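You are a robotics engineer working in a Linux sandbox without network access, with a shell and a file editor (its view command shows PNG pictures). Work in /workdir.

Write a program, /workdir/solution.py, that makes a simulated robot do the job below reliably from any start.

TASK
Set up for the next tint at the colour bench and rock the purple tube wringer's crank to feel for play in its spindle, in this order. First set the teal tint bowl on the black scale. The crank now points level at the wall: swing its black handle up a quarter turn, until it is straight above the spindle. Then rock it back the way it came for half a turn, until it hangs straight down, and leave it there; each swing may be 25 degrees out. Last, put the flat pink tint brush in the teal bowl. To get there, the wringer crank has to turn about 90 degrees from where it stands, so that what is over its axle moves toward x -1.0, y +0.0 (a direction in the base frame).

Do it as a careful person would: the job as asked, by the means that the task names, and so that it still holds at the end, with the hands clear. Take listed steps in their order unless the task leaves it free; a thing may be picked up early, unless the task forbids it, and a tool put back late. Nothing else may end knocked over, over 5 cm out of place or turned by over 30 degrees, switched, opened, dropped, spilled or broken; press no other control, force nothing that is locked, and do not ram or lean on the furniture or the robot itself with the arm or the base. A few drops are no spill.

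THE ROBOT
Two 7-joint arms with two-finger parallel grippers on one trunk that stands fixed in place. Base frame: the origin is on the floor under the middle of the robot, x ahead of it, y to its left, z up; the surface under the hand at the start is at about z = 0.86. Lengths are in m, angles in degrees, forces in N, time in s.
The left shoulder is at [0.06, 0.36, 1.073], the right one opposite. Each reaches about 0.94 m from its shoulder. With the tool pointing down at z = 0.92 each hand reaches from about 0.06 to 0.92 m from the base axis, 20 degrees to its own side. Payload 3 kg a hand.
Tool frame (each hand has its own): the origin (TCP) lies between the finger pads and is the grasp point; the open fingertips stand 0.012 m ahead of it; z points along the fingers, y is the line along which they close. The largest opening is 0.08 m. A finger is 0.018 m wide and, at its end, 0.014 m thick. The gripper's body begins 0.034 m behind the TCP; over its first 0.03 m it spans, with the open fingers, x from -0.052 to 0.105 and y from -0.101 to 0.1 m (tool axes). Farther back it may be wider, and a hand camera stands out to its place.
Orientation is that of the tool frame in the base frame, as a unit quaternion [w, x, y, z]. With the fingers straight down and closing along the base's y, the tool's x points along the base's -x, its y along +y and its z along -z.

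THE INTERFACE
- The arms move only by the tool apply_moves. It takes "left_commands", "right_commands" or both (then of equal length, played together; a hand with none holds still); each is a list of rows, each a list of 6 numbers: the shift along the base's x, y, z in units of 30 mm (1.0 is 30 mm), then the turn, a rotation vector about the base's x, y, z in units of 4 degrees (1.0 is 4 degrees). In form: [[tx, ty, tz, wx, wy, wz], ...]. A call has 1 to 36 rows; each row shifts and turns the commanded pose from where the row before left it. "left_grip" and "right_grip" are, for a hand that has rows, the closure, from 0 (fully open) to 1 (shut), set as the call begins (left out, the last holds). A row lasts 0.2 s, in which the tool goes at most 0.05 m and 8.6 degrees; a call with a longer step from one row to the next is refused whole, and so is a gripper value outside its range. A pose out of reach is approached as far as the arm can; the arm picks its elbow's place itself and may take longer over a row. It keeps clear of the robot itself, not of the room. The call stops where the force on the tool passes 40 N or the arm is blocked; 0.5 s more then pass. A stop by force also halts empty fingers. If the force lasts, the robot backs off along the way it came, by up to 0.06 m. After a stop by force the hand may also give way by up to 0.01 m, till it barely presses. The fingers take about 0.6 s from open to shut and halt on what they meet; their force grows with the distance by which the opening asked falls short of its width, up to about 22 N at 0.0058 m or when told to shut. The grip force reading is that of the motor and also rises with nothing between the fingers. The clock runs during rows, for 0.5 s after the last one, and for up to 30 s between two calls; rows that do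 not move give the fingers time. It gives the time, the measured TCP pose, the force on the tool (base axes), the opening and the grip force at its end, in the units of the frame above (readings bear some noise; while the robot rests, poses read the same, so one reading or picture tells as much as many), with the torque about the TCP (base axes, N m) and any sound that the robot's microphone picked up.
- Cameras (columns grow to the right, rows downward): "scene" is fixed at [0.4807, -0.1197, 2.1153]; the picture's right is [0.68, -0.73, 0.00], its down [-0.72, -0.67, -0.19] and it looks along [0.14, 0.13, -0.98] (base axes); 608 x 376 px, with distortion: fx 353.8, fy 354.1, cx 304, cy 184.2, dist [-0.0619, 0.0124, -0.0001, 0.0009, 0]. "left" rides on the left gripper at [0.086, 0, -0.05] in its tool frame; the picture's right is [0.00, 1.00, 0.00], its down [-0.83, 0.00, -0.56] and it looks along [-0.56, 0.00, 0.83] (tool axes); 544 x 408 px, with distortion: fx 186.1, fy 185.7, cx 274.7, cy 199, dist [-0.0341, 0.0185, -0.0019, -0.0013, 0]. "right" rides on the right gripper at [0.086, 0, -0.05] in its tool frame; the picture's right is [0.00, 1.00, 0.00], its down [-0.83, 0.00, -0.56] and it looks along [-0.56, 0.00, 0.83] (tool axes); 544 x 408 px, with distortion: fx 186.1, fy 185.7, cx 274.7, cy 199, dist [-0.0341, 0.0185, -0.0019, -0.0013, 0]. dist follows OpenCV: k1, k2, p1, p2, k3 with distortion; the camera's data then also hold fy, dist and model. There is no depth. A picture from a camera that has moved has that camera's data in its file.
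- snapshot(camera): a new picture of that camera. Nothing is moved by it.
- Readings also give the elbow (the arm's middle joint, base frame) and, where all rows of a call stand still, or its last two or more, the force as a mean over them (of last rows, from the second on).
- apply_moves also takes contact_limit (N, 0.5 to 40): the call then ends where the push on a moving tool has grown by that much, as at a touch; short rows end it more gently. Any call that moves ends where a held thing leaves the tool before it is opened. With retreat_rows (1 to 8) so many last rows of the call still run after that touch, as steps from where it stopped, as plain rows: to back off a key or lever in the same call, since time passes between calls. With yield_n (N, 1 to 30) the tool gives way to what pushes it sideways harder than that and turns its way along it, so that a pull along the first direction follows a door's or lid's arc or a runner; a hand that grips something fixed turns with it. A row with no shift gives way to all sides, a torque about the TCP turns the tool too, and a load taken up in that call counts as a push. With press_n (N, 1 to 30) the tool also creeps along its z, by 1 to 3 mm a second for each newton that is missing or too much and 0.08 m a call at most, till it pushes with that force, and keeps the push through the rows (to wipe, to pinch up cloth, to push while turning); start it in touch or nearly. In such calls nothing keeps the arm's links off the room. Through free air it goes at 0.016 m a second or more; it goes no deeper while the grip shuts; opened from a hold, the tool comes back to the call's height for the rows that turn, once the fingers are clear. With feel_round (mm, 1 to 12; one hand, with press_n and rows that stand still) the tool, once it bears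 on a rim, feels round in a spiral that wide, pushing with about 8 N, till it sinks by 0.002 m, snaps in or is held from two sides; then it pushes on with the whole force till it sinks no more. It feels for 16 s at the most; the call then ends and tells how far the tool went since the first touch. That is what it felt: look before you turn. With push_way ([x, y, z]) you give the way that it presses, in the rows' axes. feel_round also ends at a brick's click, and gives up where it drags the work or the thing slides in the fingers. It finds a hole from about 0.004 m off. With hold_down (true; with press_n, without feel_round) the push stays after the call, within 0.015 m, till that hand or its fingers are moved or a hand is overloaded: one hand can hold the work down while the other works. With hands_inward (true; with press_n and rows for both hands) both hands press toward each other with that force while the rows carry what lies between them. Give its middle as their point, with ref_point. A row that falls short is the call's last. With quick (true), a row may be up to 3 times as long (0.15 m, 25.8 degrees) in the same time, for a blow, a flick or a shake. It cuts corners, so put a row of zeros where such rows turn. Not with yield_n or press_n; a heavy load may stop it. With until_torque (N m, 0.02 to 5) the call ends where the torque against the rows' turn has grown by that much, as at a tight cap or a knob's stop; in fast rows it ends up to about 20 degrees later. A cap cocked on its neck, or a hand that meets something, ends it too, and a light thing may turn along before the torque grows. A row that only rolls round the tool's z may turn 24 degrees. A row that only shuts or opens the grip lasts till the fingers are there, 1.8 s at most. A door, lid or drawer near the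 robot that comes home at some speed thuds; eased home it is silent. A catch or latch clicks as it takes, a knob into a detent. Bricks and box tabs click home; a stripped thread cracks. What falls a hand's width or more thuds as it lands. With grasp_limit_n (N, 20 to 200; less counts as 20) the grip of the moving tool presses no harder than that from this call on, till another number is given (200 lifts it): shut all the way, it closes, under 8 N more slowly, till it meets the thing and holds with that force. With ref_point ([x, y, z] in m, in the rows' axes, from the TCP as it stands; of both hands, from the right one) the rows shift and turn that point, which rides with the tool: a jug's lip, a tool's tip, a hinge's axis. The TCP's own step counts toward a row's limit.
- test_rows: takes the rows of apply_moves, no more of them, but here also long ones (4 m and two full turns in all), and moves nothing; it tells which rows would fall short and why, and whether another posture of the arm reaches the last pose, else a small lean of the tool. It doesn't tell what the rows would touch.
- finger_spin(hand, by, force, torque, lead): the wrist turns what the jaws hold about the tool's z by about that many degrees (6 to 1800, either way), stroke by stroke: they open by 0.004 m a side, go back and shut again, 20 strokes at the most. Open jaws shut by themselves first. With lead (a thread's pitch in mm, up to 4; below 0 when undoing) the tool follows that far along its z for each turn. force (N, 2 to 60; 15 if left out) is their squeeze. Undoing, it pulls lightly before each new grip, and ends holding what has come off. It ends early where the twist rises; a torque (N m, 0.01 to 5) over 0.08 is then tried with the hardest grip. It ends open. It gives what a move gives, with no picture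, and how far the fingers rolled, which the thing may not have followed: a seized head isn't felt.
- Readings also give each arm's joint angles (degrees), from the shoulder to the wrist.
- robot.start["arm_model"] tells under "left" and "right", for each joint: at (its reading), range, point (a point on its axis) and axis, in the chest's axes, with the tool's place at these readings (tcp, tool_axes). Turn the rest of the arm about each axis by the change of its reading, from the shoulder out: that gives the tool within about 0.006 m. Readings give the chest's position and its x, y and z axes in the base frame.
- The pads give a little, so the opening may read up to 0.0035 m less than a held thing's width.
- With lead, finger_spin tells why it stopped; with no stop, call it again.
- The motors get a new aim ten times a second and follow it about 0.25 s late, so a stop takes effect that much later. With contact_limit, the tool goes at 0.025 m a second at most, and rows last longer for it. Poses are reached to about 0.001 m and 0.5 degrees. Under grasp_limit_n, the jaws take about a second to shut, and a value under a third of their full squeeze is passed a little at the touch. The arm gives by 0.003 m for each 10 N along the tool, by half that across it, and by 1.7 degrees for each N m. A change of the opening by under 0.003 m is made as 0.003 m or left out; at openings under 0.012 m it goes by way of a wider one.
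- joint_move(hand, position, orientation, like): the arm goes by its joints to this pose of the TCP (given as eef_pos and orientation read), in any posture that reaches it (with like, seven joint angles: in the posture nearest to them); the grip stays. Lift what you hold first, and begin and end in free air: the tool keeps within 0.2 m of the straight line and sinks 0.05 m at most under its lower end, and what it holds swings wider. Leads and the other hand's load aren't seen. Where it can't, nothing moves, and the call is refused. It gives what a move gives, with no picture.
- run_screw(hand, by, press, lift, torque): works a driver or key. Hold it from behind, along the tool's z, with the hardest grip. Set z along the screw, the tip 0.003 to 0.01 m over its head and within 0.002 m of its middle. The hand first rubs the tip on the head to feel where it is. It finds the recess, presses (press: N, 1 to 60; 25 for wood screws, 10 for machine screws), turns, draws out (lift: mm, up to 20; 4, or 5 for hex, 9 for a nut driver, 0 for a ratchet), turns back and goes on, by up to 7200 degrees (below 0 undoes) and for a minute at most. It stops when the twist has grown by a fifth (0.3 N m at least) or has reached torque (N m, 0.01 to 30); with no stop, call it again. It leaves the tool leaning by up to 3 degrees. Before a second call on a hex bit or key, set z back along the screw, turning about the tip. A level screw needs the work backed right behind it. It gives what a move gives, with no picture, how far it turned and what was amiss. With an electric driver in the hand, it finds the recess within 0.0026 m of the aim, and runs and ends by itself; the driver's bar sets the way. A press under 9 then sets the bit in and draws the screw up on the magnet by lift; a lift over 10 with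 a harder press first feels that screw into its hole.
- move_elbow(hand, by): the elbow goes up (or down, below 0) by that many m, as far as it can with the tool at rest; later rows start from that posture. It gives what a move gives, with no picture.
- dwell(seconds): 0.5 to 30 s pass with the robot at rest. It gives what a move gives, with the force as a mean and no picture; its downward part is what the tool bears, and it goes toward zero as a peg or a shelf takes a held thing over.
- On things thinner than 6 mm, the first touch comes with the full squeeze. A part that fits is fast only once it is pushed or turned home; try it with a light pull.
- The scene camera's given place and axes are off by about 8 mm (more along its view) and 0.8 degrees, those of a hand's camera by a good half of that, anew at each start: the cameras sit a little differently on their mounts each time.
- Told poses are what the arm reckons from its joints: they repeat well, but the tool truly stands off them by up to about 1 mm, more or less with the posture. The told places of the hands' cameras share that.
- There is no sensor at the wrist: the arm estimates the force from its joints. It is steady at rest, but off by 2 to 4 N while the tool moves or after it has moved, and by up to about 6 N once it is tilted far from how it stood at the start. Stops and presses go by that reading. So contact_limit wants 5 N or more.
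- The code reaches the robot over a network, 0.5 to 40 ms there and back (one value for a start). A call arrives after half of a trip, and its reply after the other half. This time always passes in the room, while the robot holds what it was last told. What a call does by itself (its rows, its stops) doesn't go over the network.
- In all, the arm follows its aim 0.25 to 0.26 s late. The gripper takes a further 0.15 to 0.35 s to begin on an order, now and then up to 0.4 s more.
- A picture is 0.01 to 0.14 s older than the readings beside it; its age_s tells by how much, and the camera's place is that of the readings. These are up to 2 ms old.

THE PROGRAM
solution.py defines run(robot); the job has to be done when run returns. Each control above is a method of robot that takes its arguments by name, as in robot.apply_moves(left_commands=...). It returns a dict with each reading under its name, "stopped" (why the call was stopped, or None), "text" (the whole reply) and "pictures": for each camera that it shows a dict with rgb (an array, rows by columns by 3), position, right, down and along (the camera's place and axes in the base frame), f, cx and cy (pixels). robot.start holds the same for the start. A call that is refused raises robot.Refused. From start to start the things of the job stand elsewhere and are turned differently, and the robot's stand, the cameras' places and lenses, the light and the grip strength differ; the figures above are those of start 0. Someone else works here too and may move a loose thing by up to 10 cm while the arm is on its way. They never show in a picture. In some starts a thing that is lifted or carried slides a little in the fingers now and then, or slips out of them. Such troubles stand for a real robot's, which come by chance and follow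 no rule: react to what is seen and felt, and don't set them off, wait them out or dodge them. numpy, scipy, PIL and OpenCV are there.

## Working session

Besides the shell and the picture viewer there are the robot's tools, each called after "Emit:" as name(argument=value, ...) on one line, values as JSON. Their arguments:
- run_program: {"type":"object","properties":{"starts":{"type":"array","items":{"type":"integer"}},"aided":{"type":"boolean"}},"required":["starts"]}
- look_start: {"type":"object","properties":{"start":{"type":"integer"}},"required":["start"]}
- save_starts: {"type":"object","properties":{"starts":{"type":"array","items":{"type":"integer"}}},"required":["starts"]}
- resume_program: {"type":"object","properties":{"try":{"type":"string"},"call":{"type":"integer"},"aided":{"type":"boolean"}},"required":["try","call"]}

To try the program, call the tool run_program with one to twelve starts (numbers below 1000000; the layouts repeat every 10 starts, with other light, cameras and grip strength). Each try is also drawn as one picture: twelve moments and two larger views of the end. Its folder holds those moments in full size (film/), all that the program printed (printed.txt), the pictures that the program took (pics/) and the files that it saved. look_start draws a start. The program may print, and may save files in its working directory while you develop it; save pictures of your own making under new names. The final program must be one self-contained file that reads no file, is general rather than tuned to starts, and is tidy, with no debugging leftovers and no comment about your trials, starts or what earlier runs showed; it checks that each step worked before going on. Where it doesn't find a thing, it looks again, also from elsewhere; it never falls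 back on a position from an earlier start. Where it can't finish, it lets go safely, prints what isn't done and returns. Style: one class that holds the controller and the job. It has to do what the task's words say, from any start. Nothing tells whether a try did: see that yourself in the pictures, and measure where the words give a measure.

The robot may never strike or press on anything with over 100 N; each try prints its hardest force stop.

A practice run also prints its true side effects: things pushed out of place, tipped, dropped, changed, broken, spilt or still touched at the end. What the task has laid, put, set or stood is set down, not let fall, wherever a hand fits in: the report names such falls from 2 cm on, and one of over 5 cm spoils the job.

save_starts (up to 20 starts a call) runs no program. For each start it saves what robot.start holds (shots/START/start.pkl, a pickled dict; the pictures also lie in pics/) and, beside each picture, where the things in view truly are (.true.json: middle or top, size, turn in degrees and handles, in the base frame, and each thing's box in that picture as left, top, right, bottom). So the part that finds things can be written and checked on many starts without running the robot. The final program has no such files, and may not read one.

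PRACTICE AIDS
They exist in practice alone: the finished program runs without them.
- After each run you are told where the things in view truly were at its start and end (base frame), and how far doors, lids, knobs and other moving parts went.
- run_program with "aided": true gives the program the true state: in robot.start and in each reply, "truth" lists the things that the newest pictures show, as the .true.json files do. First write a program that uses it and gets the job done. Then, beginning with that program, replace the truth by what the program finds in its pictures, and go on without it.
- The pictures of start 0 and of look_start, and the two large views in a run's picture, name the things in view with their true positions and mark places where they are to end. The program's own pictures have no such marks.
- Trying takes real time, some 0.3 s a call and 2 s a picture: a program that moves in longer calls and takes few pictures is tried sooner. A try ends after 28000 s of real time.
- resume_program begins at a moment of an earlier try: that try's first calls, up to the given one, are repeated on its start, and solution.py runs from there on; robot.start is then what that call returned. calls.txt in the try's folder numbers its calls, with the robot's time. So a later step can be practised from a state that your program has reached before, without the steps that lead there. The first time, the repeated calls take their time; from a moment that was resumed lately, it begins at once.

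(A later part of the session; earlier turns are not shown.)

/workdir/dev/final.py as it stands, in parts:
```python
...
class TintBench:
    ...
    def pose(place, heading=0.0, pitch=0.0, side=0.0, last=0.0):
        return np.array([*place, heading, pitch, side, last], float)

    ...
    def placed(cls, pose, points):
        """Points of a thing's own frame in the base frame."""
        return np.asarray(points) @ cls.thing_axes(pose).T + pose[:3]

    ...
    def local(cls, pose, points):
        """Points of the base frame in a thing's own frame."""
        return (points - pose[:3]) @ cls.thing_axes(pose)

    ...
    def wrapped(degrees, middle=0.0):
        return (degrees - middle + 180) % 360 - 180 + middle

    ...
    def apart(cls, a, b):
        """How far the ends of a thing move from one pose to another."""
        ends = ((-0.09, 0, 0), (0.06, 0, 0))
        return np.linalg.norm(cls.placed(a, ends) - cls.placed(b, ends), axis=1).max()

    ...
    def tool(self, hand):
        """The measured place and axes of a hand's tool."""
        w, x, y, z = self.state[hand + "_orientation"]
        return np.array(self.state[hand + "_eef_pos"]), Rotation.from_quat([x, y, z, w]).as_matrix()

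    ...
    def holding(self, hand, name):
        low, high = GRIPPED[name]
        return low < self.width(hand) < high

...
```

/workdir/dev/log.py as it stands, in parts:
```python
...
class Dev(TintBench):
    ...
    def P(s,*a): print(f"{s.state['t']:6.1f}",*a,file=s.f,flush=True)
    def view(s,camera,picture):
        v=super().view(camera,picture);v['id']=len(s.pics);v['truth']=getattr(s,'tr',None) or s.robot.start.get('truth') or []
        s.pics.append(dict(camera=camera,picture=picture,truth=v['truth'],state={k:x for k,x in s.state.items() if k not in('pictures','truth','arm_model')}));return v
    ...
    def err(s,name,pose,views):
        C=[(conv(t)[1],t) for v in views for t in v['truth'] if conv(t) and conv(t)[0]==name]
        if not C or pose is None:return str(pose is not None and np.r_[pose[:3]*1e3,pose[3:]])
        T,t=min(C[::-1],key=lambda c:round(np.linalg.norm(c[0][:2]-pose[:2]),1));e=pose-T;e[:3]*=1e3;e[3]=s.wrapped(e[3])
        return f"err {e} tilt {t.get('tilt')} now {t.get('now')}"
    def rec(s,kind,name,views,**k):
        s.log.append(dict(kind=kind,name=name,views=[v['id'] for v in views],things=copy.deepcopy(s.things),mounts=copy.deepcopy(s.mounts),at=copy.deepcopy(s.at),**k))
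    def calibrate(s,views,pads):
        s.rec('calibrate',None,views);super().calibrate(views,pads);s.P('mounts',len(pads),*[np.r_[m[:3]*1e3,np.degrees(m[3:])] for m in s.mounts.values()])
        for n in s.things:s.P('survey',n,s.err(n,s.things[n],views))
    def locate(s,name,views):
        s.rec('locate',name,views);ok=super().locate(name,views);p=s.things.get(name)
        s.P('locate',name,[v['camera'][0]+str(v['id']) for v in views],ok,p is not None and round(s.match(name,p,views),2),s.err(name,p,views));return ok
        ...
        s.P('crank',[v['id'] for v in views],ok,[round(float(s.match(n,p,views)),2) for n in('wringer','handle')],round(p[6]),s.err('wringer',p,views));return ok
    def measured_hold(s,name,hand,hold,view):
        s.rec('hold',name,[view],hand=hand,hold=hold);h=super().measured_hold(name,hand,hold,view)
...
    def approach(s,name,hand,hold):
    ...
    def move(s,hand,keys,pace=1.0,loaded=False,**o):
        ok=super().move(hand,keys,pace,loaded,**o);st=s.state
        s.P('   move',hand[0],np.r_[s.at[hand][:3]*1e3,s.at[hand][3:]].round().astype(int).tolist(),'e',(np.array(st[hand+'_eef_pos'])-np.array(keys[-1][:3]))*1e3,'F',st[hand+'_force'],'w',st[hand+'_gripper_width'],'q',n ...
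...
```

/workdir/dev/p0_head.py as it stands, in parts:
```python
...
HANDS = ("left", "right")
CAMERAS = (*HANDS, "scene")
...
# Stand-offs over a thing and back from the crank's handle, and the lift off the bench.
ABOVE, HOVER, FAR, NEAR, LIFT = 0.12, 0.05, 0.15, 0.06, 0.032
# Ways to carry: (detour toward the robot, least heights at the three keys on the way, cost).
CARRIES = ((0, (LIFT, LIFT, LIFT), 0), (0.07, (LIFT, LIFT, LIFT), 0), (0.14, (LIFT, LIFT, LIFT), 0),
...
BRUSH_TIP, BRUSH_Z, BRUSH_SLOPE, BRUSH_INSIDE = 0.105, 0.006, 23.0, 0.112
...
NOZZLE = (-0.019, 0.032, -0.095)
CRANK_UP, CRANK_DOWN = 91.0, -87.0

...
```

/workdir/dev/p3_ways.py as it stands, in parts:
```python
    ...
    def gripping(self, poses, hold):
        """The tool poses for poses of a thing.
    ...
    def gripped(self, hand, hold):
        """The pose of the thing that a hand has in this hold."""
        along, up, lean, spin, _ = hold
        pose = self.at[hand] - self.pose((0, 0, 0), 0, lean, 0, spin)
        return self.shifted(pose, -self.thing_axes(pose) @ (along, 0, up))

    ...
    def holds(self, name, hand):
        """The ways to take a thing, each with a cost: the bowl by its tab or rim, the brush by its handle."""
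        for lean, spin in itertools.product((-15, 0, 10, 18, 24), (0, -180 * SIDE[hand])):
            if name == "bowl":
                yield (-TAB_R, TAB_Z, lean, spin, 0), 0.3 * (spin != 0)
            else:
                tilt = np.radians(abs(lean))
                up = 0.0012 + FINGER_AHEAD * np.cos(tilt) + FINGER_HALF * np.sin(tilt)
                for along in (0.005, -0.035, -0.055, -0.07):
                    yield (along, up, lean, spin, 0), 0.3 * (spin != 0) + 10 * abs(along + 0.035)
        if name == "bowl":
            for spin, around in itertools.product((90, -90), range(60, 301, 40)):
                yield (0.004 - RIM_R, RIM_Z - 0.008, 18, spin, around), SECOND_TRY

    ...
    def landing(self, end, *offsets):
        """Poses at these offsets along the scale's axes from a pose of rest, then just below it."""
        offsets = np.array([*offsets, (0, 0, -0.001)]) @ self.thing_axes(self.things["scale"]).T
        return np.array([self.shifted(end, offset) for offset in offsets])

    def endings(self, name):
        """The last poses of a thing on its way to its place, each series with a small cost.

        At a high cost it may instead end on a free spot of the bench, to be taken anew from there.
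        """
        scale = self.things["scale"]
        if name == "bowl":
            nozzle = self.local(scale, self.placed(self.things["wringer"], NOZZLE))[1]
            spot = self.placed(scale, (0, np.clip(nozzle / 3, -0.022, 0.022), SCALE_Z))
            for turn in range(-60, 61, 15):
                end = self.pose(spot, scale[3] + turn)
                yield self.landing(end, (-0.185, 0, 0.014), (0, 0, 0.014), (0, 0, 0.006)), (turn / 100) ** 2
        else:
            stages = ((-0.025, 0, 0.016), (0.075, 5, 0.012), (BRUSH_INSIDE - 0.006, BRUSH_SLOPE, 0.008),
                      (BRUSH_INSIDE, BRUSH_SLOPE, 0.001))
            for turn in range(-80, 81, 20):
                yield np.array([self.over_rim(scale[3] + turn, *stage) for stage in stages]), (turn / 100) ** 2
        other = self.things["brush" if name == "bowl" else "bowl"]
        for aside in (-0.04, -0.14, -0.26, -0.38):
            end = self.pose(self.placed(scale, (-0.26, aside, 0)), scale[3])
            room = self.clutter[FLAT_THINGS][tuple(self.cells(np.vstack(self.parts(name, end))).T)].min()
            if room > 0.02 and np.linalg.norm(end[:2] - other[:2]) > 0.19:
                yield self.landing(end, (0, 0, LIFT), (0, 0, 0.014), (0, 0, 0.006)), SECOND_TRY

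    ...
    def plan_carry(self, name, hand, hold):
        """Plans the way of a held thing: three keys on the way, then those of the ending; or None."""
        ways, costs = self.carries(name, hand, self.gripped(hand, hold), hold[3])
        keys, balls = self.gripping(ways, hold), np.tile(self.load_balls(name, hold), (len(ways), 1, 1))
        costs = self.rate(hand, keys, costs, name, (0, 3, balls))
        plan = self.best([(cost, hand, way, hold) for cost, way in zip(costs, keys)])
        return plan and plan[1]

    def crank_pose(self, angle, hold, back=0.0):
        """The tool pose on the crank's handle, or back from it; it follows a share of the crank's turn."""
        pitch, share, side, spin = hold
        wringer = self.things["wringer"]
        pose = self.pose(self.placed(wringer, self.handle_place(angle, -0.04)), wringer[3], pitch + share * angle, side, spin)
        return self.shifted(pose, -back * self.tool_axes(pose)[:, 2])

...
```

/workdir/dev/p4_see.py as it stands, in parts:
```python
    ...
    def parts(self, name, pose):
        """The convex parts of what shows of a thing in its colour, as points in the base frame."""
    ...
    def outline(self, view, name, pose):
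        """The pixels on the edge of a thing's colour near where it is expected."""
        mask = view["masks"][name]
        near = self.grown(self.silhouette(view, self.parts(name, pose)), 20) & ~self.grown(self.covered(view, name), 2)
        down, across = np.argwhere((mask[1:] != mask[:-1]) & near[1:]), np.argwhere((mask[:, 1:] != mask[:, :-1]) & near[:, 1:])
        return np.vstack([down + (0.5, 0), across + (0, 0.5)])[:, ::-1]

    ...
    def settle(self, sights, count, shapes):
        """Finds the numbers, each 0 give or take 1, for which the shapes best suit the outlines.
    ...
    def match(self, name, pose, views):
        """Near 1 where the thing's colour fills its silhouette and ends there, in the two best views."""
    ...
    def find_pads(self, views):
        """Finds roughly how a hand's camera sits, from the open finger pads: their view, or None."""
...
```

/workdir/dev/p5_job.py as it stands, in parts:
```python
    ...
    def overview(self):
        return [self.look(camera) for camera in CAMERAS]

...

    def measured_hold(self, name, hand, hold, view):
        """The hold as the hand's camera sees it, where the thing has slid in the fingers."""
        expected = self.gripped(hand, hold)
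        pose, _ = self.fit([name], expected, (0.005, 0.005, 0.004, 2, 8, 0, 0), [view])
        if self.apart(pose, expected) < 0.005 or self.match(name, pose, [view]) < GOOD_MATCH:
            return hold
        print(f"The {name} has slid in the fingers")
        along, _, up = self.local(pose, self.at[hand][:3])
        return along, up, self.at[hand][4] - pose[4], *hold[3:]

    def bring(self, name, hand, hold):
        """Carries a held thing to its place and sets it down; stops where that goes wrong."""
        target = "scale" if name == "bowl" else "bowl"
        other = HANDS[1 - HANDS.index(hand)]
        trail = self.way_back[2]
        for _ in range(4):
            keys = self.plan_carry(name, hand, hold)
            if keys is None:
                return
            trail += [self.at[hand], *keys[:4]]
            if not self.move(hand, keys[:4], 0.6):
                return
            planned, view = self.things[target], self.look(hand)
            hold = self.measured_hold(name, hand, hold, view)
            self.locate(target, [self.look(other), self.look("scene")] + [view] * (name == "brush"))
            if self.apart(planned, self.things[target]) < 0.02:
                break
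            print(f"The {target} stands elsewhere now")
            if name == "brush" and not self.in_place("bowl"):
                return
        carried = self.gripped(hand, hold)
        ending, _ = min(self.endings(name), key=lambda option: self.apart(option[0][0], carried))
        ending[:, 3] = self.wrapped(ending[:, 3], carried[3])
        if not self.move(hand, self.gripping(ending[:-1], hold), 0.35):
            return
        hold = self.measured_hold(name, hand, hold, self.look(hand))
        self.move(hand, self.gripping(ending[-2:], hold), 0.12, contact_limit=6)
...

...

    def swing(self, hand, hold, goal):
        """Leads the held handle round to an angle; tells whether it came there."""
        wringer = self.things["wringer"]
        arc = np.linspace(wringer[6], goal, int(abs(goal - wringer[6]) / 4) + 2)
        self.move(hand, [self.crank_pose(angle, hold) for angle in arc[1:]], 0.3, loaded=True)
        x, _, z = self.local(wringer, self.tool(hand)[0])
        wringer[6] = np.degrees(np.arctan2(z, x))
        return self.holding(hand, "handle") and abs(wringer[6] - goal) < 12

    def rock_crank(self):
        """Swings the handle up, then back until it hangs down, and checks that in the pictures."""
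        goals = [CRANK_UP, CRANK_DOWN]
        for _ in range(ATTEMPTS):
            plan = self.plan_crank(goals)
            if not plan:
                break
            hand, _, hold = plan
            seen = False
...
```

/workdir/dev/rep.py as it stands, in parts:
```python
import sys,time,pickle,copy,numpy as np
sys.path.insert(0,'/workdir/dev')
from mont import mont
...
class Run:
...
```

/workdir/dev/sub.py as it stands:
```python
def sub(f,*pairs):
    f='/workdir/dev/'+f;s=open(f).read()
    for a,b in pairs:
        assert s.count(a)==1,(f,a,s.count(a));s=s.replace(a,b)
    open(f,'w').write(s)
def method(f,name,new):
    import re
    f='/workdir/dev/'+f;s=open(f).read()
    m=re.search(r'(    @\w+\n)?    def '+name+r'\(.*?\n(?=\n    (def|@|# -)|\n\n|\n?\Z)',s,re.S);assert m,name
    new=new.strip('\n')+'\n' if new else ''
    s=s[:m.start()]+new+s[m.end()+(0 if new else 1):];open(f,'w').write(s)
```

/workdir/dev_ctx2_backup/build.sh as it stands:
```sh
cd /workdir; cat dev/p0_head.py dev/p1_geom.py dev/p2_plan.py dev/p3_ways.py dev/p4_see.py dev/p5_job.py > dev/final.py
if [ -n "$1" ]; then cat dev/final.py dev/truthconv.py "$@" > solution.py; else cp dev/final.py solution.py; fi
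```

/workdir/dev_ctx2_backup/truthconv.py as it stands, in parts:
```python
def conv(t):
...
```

View /workdir/pics/t.png

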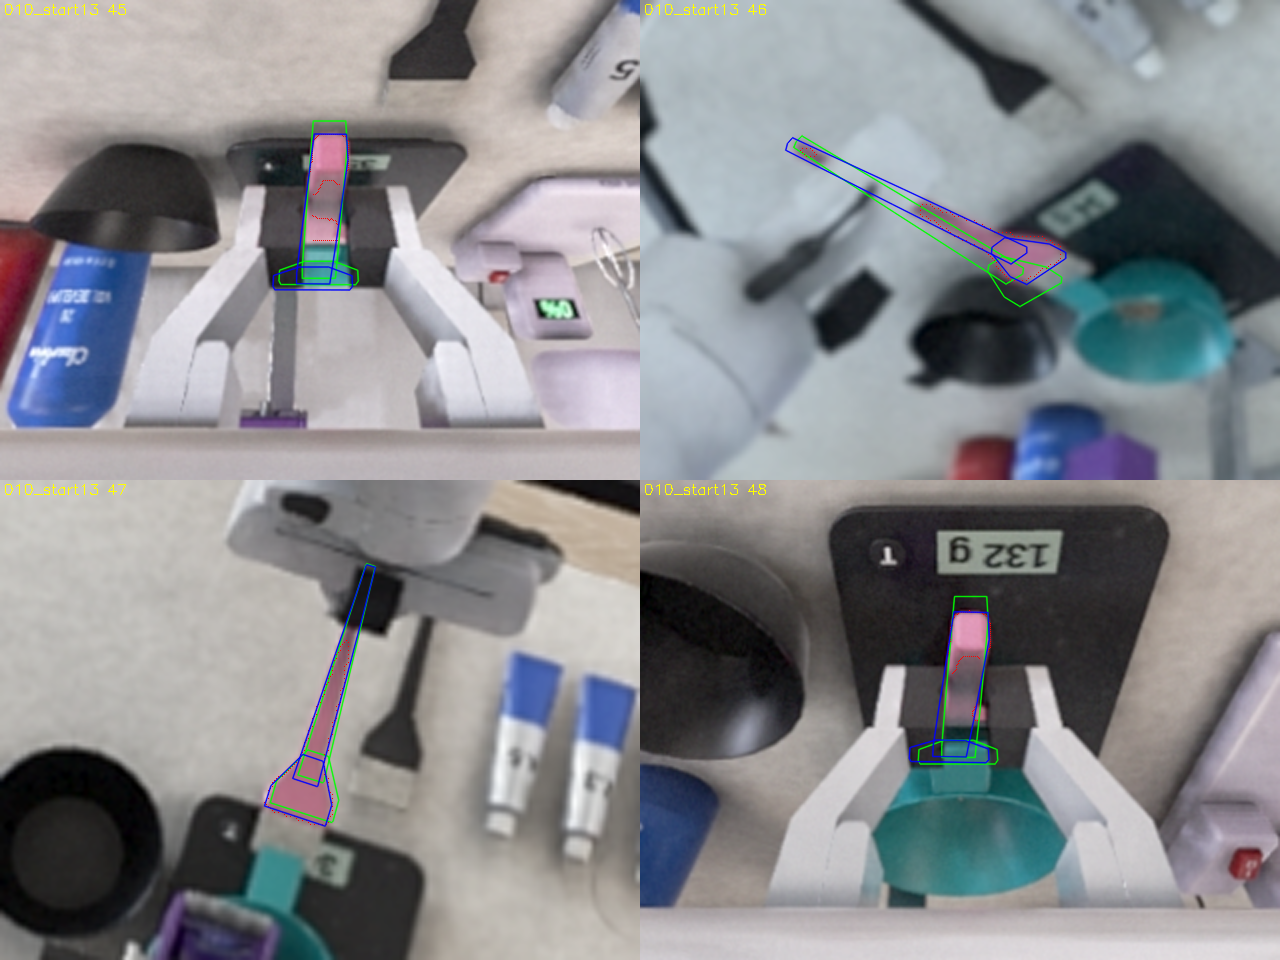

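```bash
cd /workdir; python3 - <<'EOF'
import sys;sys.path.insert(0,'/workdir/dev')
from sub import *
method('p5_job.py','measured_hold','''
    def measured_hold(self, name, hand, hold, views):
        """The hold as the cameras see it, in case the thing has slid or tipped in the fingers."""
        def changed(numbers):
            return np.add(hold, (*np.multiply(numbers, (0.005, 0.003, 10)), 0, 0))

        def score(numbers):
            return self.match(name, self.gripped(hand, changed(numbers)), views) - 0.02 * np.abs(numbers).sum()

        first = max((np.array([0, 0, tip]) for tip in np.arange(-1, 3.1, 0.5)), key=score)
        sights = [(name, view, self.outline(view, name, self.gripped(hand, changed(first)))) for view in views]
        numbers = first + self.settle(
            sights, 3, lambda numbers: {name: self.parts(name, self.gripped(hand, changed(first + numbers)))})[0]
        shift = self.apart(self.gripped(hand, changed(numbers)), self.gripped(hand, hold))
        if shift < 0.005 or score(numbers) < max(0.5, score(np.zeros(3)) - 0.05):
            return hold
        print(f"The {name} has slid in the fingers")
        return tuple(changed(numbers))
''')
method('p5_job.py','bring','''
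    def bring(self, name, hand, hold):
        """Carries a held thing to its place and sets it down, looking at each stage; stops where it is amiss."""
        target = "scale" if name == "bowl" else "bowl"
        keys = self.plan_carry(name, hand, hold)
        if keys is None or not self.carry(hand, keys[:4], 0.6):
            return
        planned, carried = self.things[target], self.gripped(hand, hold)
        choice = np.argmin([self.apart(ending[0], carried) for ending, _ in self.endings(name)])
        for stage in range(len(keys) - 4):
            views = self.overview()
            hold = self.measured_hold(name, hand, hold, views)
            self.locate(target, views)
            if self.apart(planned, self.things[target]) > 0.025:
                print(f"The {target} stands elsewhere now")
                return
            ending, _ = list(self.endings(name))[choice]
            ending[:, 3] = self.wrapped(ending[:, 3], carried[3])
            poses = self.gripping(ending[stage:stage + 2], hold)
            if stage + 2 == len(ending):
                self.move(hand, poses, 0.12, contact_limit=6)
            elif not self.carry(hand, poses, 0.35):
                return
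        self.things[name], self.way_back = ending[-1] - self.pose((0, 0, 0), hold[4]), None
''')
sub('p5_job.py',('''    def bring(self''','''    def carry(self, hand, keys, pace):
        """Moves a held thing through the keys, noting them for the way back."""
        self.way_back[2].extend([self.at[hand], *keys[:-1]])
        return self.move(hand, keys, pace)

    def bring(self'''))
method('p5_job.py','swing','''
    def swing(self, hand, hold, goal):
        """Leads the held handle round to an angle, making up once for the arm's give; tells whether it came there."""
        def angle(place):
            x, _, z = self.local(wringer, place)
            return np.degrees(np.arctan2(z, x))

        wringer = self.things["wringer"]
        for aim in (goal, None):
            start = angle(self.at[hand][:3])
            arc = np.linspace(start, aim or start + goal - wringer[6], int(abs(goal - wringer[6]) / 4) + 2)
            free = self.move(hand, [self.crank_pose(step, hold) for step in arc[1:]], 0.3, loaded=True)
            wringer[6] = angle(self.tool(hand)[0])
            if not free or abs(goal - wringer[6]) < 3:
                break
        return self.holding(hand, "handle") and abs(goal - wringer[6]) < 10
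''')
sub('p3_ways.py',("(-0.185, 0, 0.014), (0, 0, 0.014), (0, 0, 0.006))","(-0.185, 0, 0.02), (-0.07, 0, 0.02), (0, 0, 0.014))"),
("""((-0.025, 0, 0.016), (0.075, 5, 0.012), (BRUSH_INSIDE - 0.006, BRUSH_SLOPE, 0.008),
                      (BRUSH_INSIDE, BRUSH_SLOPE, 0.001))""","""((-0.055, -5, 0.03), (0.04, 0, 0.026), (BRUSH_INSIDE - 0.008, BRUSH_SLOPE - 3, 0.012),
                      (BRUSH_INSIDE, BRUSH_SLOPE, 0.001))"""),
("(0, 0, LIFT), (0, 0, 0.014), (0, 0, 0.006))","(0, 0, LIFT), (0, 0, 0.025), (0, 0, 0.012))"),
("itertools.product((-15, 0, 10, 18, 24), (0","itertools.product((-15, 0, 10, 18, 24, 42), (0"))
sub('p0_head.py',("0.06, 0.032\n","0.06, 0.038\n"),("91.0, -87.0","93.0, -89.0"))
sub('log.py',("""    def measured_hold(s,name,hand,hold,view):
        s.rec('hold',name,[view],hand=hand,hold=hold);h=super().measured_hold(name,hand,hold,view)
        s.P('hold',name,view['id'],np.array(h)*(1e3,1e3,1,1,1),'SLID' if h!=hold else '',s.err(name,s.gripped(hand,h),[view]));return h""",
"""    def measured_hold(s,name,hand,hold,views):
        s.rec('hold',name,views,hand=hand,hold=hold);h=super().measured_hold(name,hand,hold,views)
        s.P('hold',name,views[0]['id'],np.array(h)*(1e3,1e3,1,1,1),'SLID' if h!=hold else '',round(s.match(name,s.gripped(hand,h),views),2),s.err(name,s.gripped(hand,h),views));return h"""))
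EOF
sh dev/build.sh dev/log.py
cat > dev/t_hold2.py <<'EOF'
exec(open('/workdir/dev/rep.py').read())
import glob,os,io,contextlib
for d in sorted(glob.glob('/workdir/runs/'+sys.argv[1])):
    d=os.path.basename(d);r=Run(d);b=r.b;P=r.D['pics']
    if len(r.D['log'][-1]['mounts']['left'])==3:
        b.things={};b.mounts={k:np.zeros(6) for k in CAMERAS}
        V=[r.view(i) for i in range(6)];Q=[b.find_pads([v for v in V if v['camera']==h]) for h in HANDS]
        for n in('wringer','scale','bowl','brush'):assert b.locate(n,V)
        b.calibrate(V,Q)
    for e in r.D['log']:
        if e['kind']!='hold':continue
        ids=e['views'];i=ids[0]
        if len(ids)==1:
            ids=[i,i+1,i+2]
            if i+2>=len(P) or P[i+2]['state']['t']!=P[i]['state']['t'] or i>50:continue
        b.at=e['at'];hold=tuple(e['hold'])+(0,)*(5-len(e['hold']));V=[r.view(k) for k in ids];n=e['name']
        with contextlib.redirect_stdout(io.StringIO()):h=b.measured_hold(n,e['hand'],hold,V)
        p=b.gripped(e['hand'],h);C=[t for v in V for t in v['truth'] if conv(t) and conv(t)[0]==n];t=min(C,key=lambda t:np.linalg.norm(np.array(t['centre'])-p[:3]))
        c=b.placed(p,(0,0,.0035) if n=='brush' else(-.0172,0,.028))
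        print(d,n,i,'change',(np.array(h)-hold)[:3]*(1e3,1e3,1),'pitch',round(p[4],1),'true',t['tilt'],'centre err',(c-t['centre'])*1e3,'m',[round(float(b.match(n,p,[v])),2) for v in V])
EOF
python3 dev/t_hold2.py '0[01][780]_*'
```

```text
007_start1 bowl 15 change [-2.7 -1.6 12.3] pitch -12.3 true 7 centre err [ 2.3  1.8 -4.9] m [0.98, 0.54, 0.97]
007_start1 brush 31 change [0. 0. 0.] pitch 0.0 true 2 centre err [2.5 1.5 1.5] m [0.82, 0.8, 0.82]
008_start2 bowl 11 change [-3.   5.4 -2.2] pitch 2.2 true 0 centre err [ 4.3 -0.8 -2.6] m [0.98, 0.51, 0.69]
008_start2 brush 27 change [0. 0. 0.] pitch 0.0 true 1 centre err [ 2.2  0.4 -0.5] m [0.82, 0.87, 0.81]
008_start3 bowl 11 change [0. 0. 0.] pitch 0.0 true 0 centre err [-3.4 -0.   0. ] m [0.0, 0.8, 0.56]
008_start3 brush 27 change [0. 0. 0.] pitch 0.0 true 0 centre err [0.4 0.3 0.5] m [0.85, 0.83, 0.78]
008_start4 bowl 11 change [-1.8  4.2 -1.8] pitch 1.8 true 0 centre err [ 1.4 -0.9 -1.9] m [1.0, 0.53, 1.0]
008_start4 brush 32 change [0. 0. 0.] pitch 0.0 true 2 centre err [1.2 0.4 3.6] m [0.8, 0.48, 0.9]
008_start5 bowl 19 change [-3.9  3.4 -1. ] pitch 1.0 true 1 centre err [ 3.5  1.5 -1.1] m [0.99, 0.7, 0.81]
008_start5 brush 40 change [0. 0. 0.] pitch 0.0 true 0 centre err [ 4.  -0.2  0.5] m [0.77, 0.78, 0.89]
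008_start6 bowl 11 change [-5.5  4.  -1.8] pitch 1.8 true 0 centre err [ 2.5  0.1 -2.7] m [0.97, 0.51, 0.94]
008_start6 brush 27 change [0. 0. 0.] pitch 0.0 true 0 centre err [ 1.1  0.2 -0.5] m [0.93, 0.94, 0.9]
008_start7 bowl 11 change [-5.5  2.   0.2] pitch -0.2 true 0 centre err [ 2.8 -1.3 -3.3] m [1.0, 0.63, 0.65]
008_start7 brush 31 change [0. 0. 0.] pitch 0.0 true 1 centre err [ 3.6 -1.2 -0.5] m [0.7, 0.87, 0.85]
008_start7 brush 39 change [0. 0. 0.] pitch 0.0 true 0 centre err [ 3.3 -1.   0.5] m [0.7, 0.86, 0.85]
008_start7 brush 47 change [0. 0. 0.] pitch 0.0 true 1 centre err [3.1 0.6 1.5] m [0.76, 0.84, 0.78]
008_start8 bowl 11 change [0. 0. 0.] pitch 0.0 true 1 centre err [-2.7 -2.2  0. ] m [1.0, 0.68, 0.84]
008_start8 brush 27 change [0. 0. 0.] pitch 0.0 true 0 centre err [ 0.2 -1.1  0.5] m [0.98, 0.22, 0.81]
008_start9 bowl 11 change [0. 0. 0.] pitch 0.0 true 0 centre err [-2.7 -0.7  1. ] m [0.99, 0.77, 0.77]
008_start9 brush 27 change [-2.3  6.3 -2.7] pitch 2.7 true 0 centre err [ 7.   4.3 -3.1] m [0.94, 0.1, 0.84]
010_start10 bowl 11 change [0. 0. 0.] pitch 0.0 true 3 centre err [-29.1 -13.2  -2. ] m [-0.03, 0.45, 0.43]
010_start10 bowl 20 change [-2.3 -2.2  3.3] pitch -3.3 true 0 centre err [ 1.9  0.3 -1.8] m [1.0, 0.71, 0.61]
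010_start10 brush 36 change [0. 0. 0.] pitch 0.0 true 0 centre err [ 0.1 -0.1  0.5] m [0.94, 0.49, 0.6]
010_start10 brush 45 change [0. 0. 0.] pitch 0.0 true 0 centre err [-1.1 -0.6  0. ] m [0.92, 0.86, 0.89]
010_start13 bowl 11 change [0. 0. 0.] pitch 0.0 true 3 centre err [-20.4  14.   -2. ] m [-0.1, 0.42, 0.51]
010_start13 bowl 20 change [-2.3  3.4  2. ] pitch -2.0 true 3 centre err [ 2.2  0.7 -1.9] m [0.93, 0.53, 0.82]
010_start13 brush 36 change [0. 0. 0.] pitch 0.0 true 0 centre err [ 0.   1.  -0.5] m [0.96, 0.32, 0.47]
010_start13 brush 45 change [-2.1  2.2  8.3] pitch -8.3 true 9 centre err [-0.4  0.2 -0.4] m [0.89, 0.8, 0.9]
010_start16 bowl 14 change [0. 0. 0.] pitch 0.0 true 2 centre err [-8.  15.6  0. ] m [0.28, 0.51, 0.41]
010_start16 bowl 23 change [0. 0. 0.] pitch 0.0 true 0 centre err [-0.2  0.4  0. ] m [0.95, 0.47, 0.7]
010_start16 brush 39 change [0. 0. 0.] pitch 0.0 true 0 centre err [ 0.3  0.8 -0.5] m [0.9, 0.45, 0.58]
010_start16 brush 48 change [0. 0. 0.] pitch 0.0 true 0 centre err [-0.5  1.4  0. ] m [0.83, 0.83, 0.89]
```

```bash
cd /workdir; python3 - <<'EOF'
import sys;sys.path.insert(0,'/workdir/dev')
from sub import *
sub('p5_job.py',("""        choice = np.argmin([self.apart(ending[0], carried) for ending, _ in self.endings(name)])
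""",""),
("ending, _ = list(self.endings(name))[choice]","ending, _ = min(self.endings(name), key=lambda option: self.apart(option[0][0], carried))"),
("""        wringer = self.things["wringer"]
        for aim in (goal, None):
            start = angle(self.at[hand][:3])
            arc = np.linspace(start, aim or start + goal - wringer[6], int(abs(goal - wringer[6]) / 4) + 2)
""","""        wringer, aim = self.things["wringer"], goal
        for _ in range(2):
            arc = np.linspace(angle(self.at[hand][:3]), aim, int(abs(goal - wringer[6]) / 4) + 2)
"""),
("""                break
        return self.holding(hand, "handle") and""","""                break
            aim += goal - wringer[6]
        return self.holding(hand, "handle") and"""))
sub('p3_ways.py',("[*offsets, (0, 0, -0.001)]","[*offsets, (0, 0, -0.002)]"))
EOF
sh dev/build.sh dev/log.py; python3 -c "import ast;ast.parse(open('solution.py').read())"
```

```text
(no output)
```

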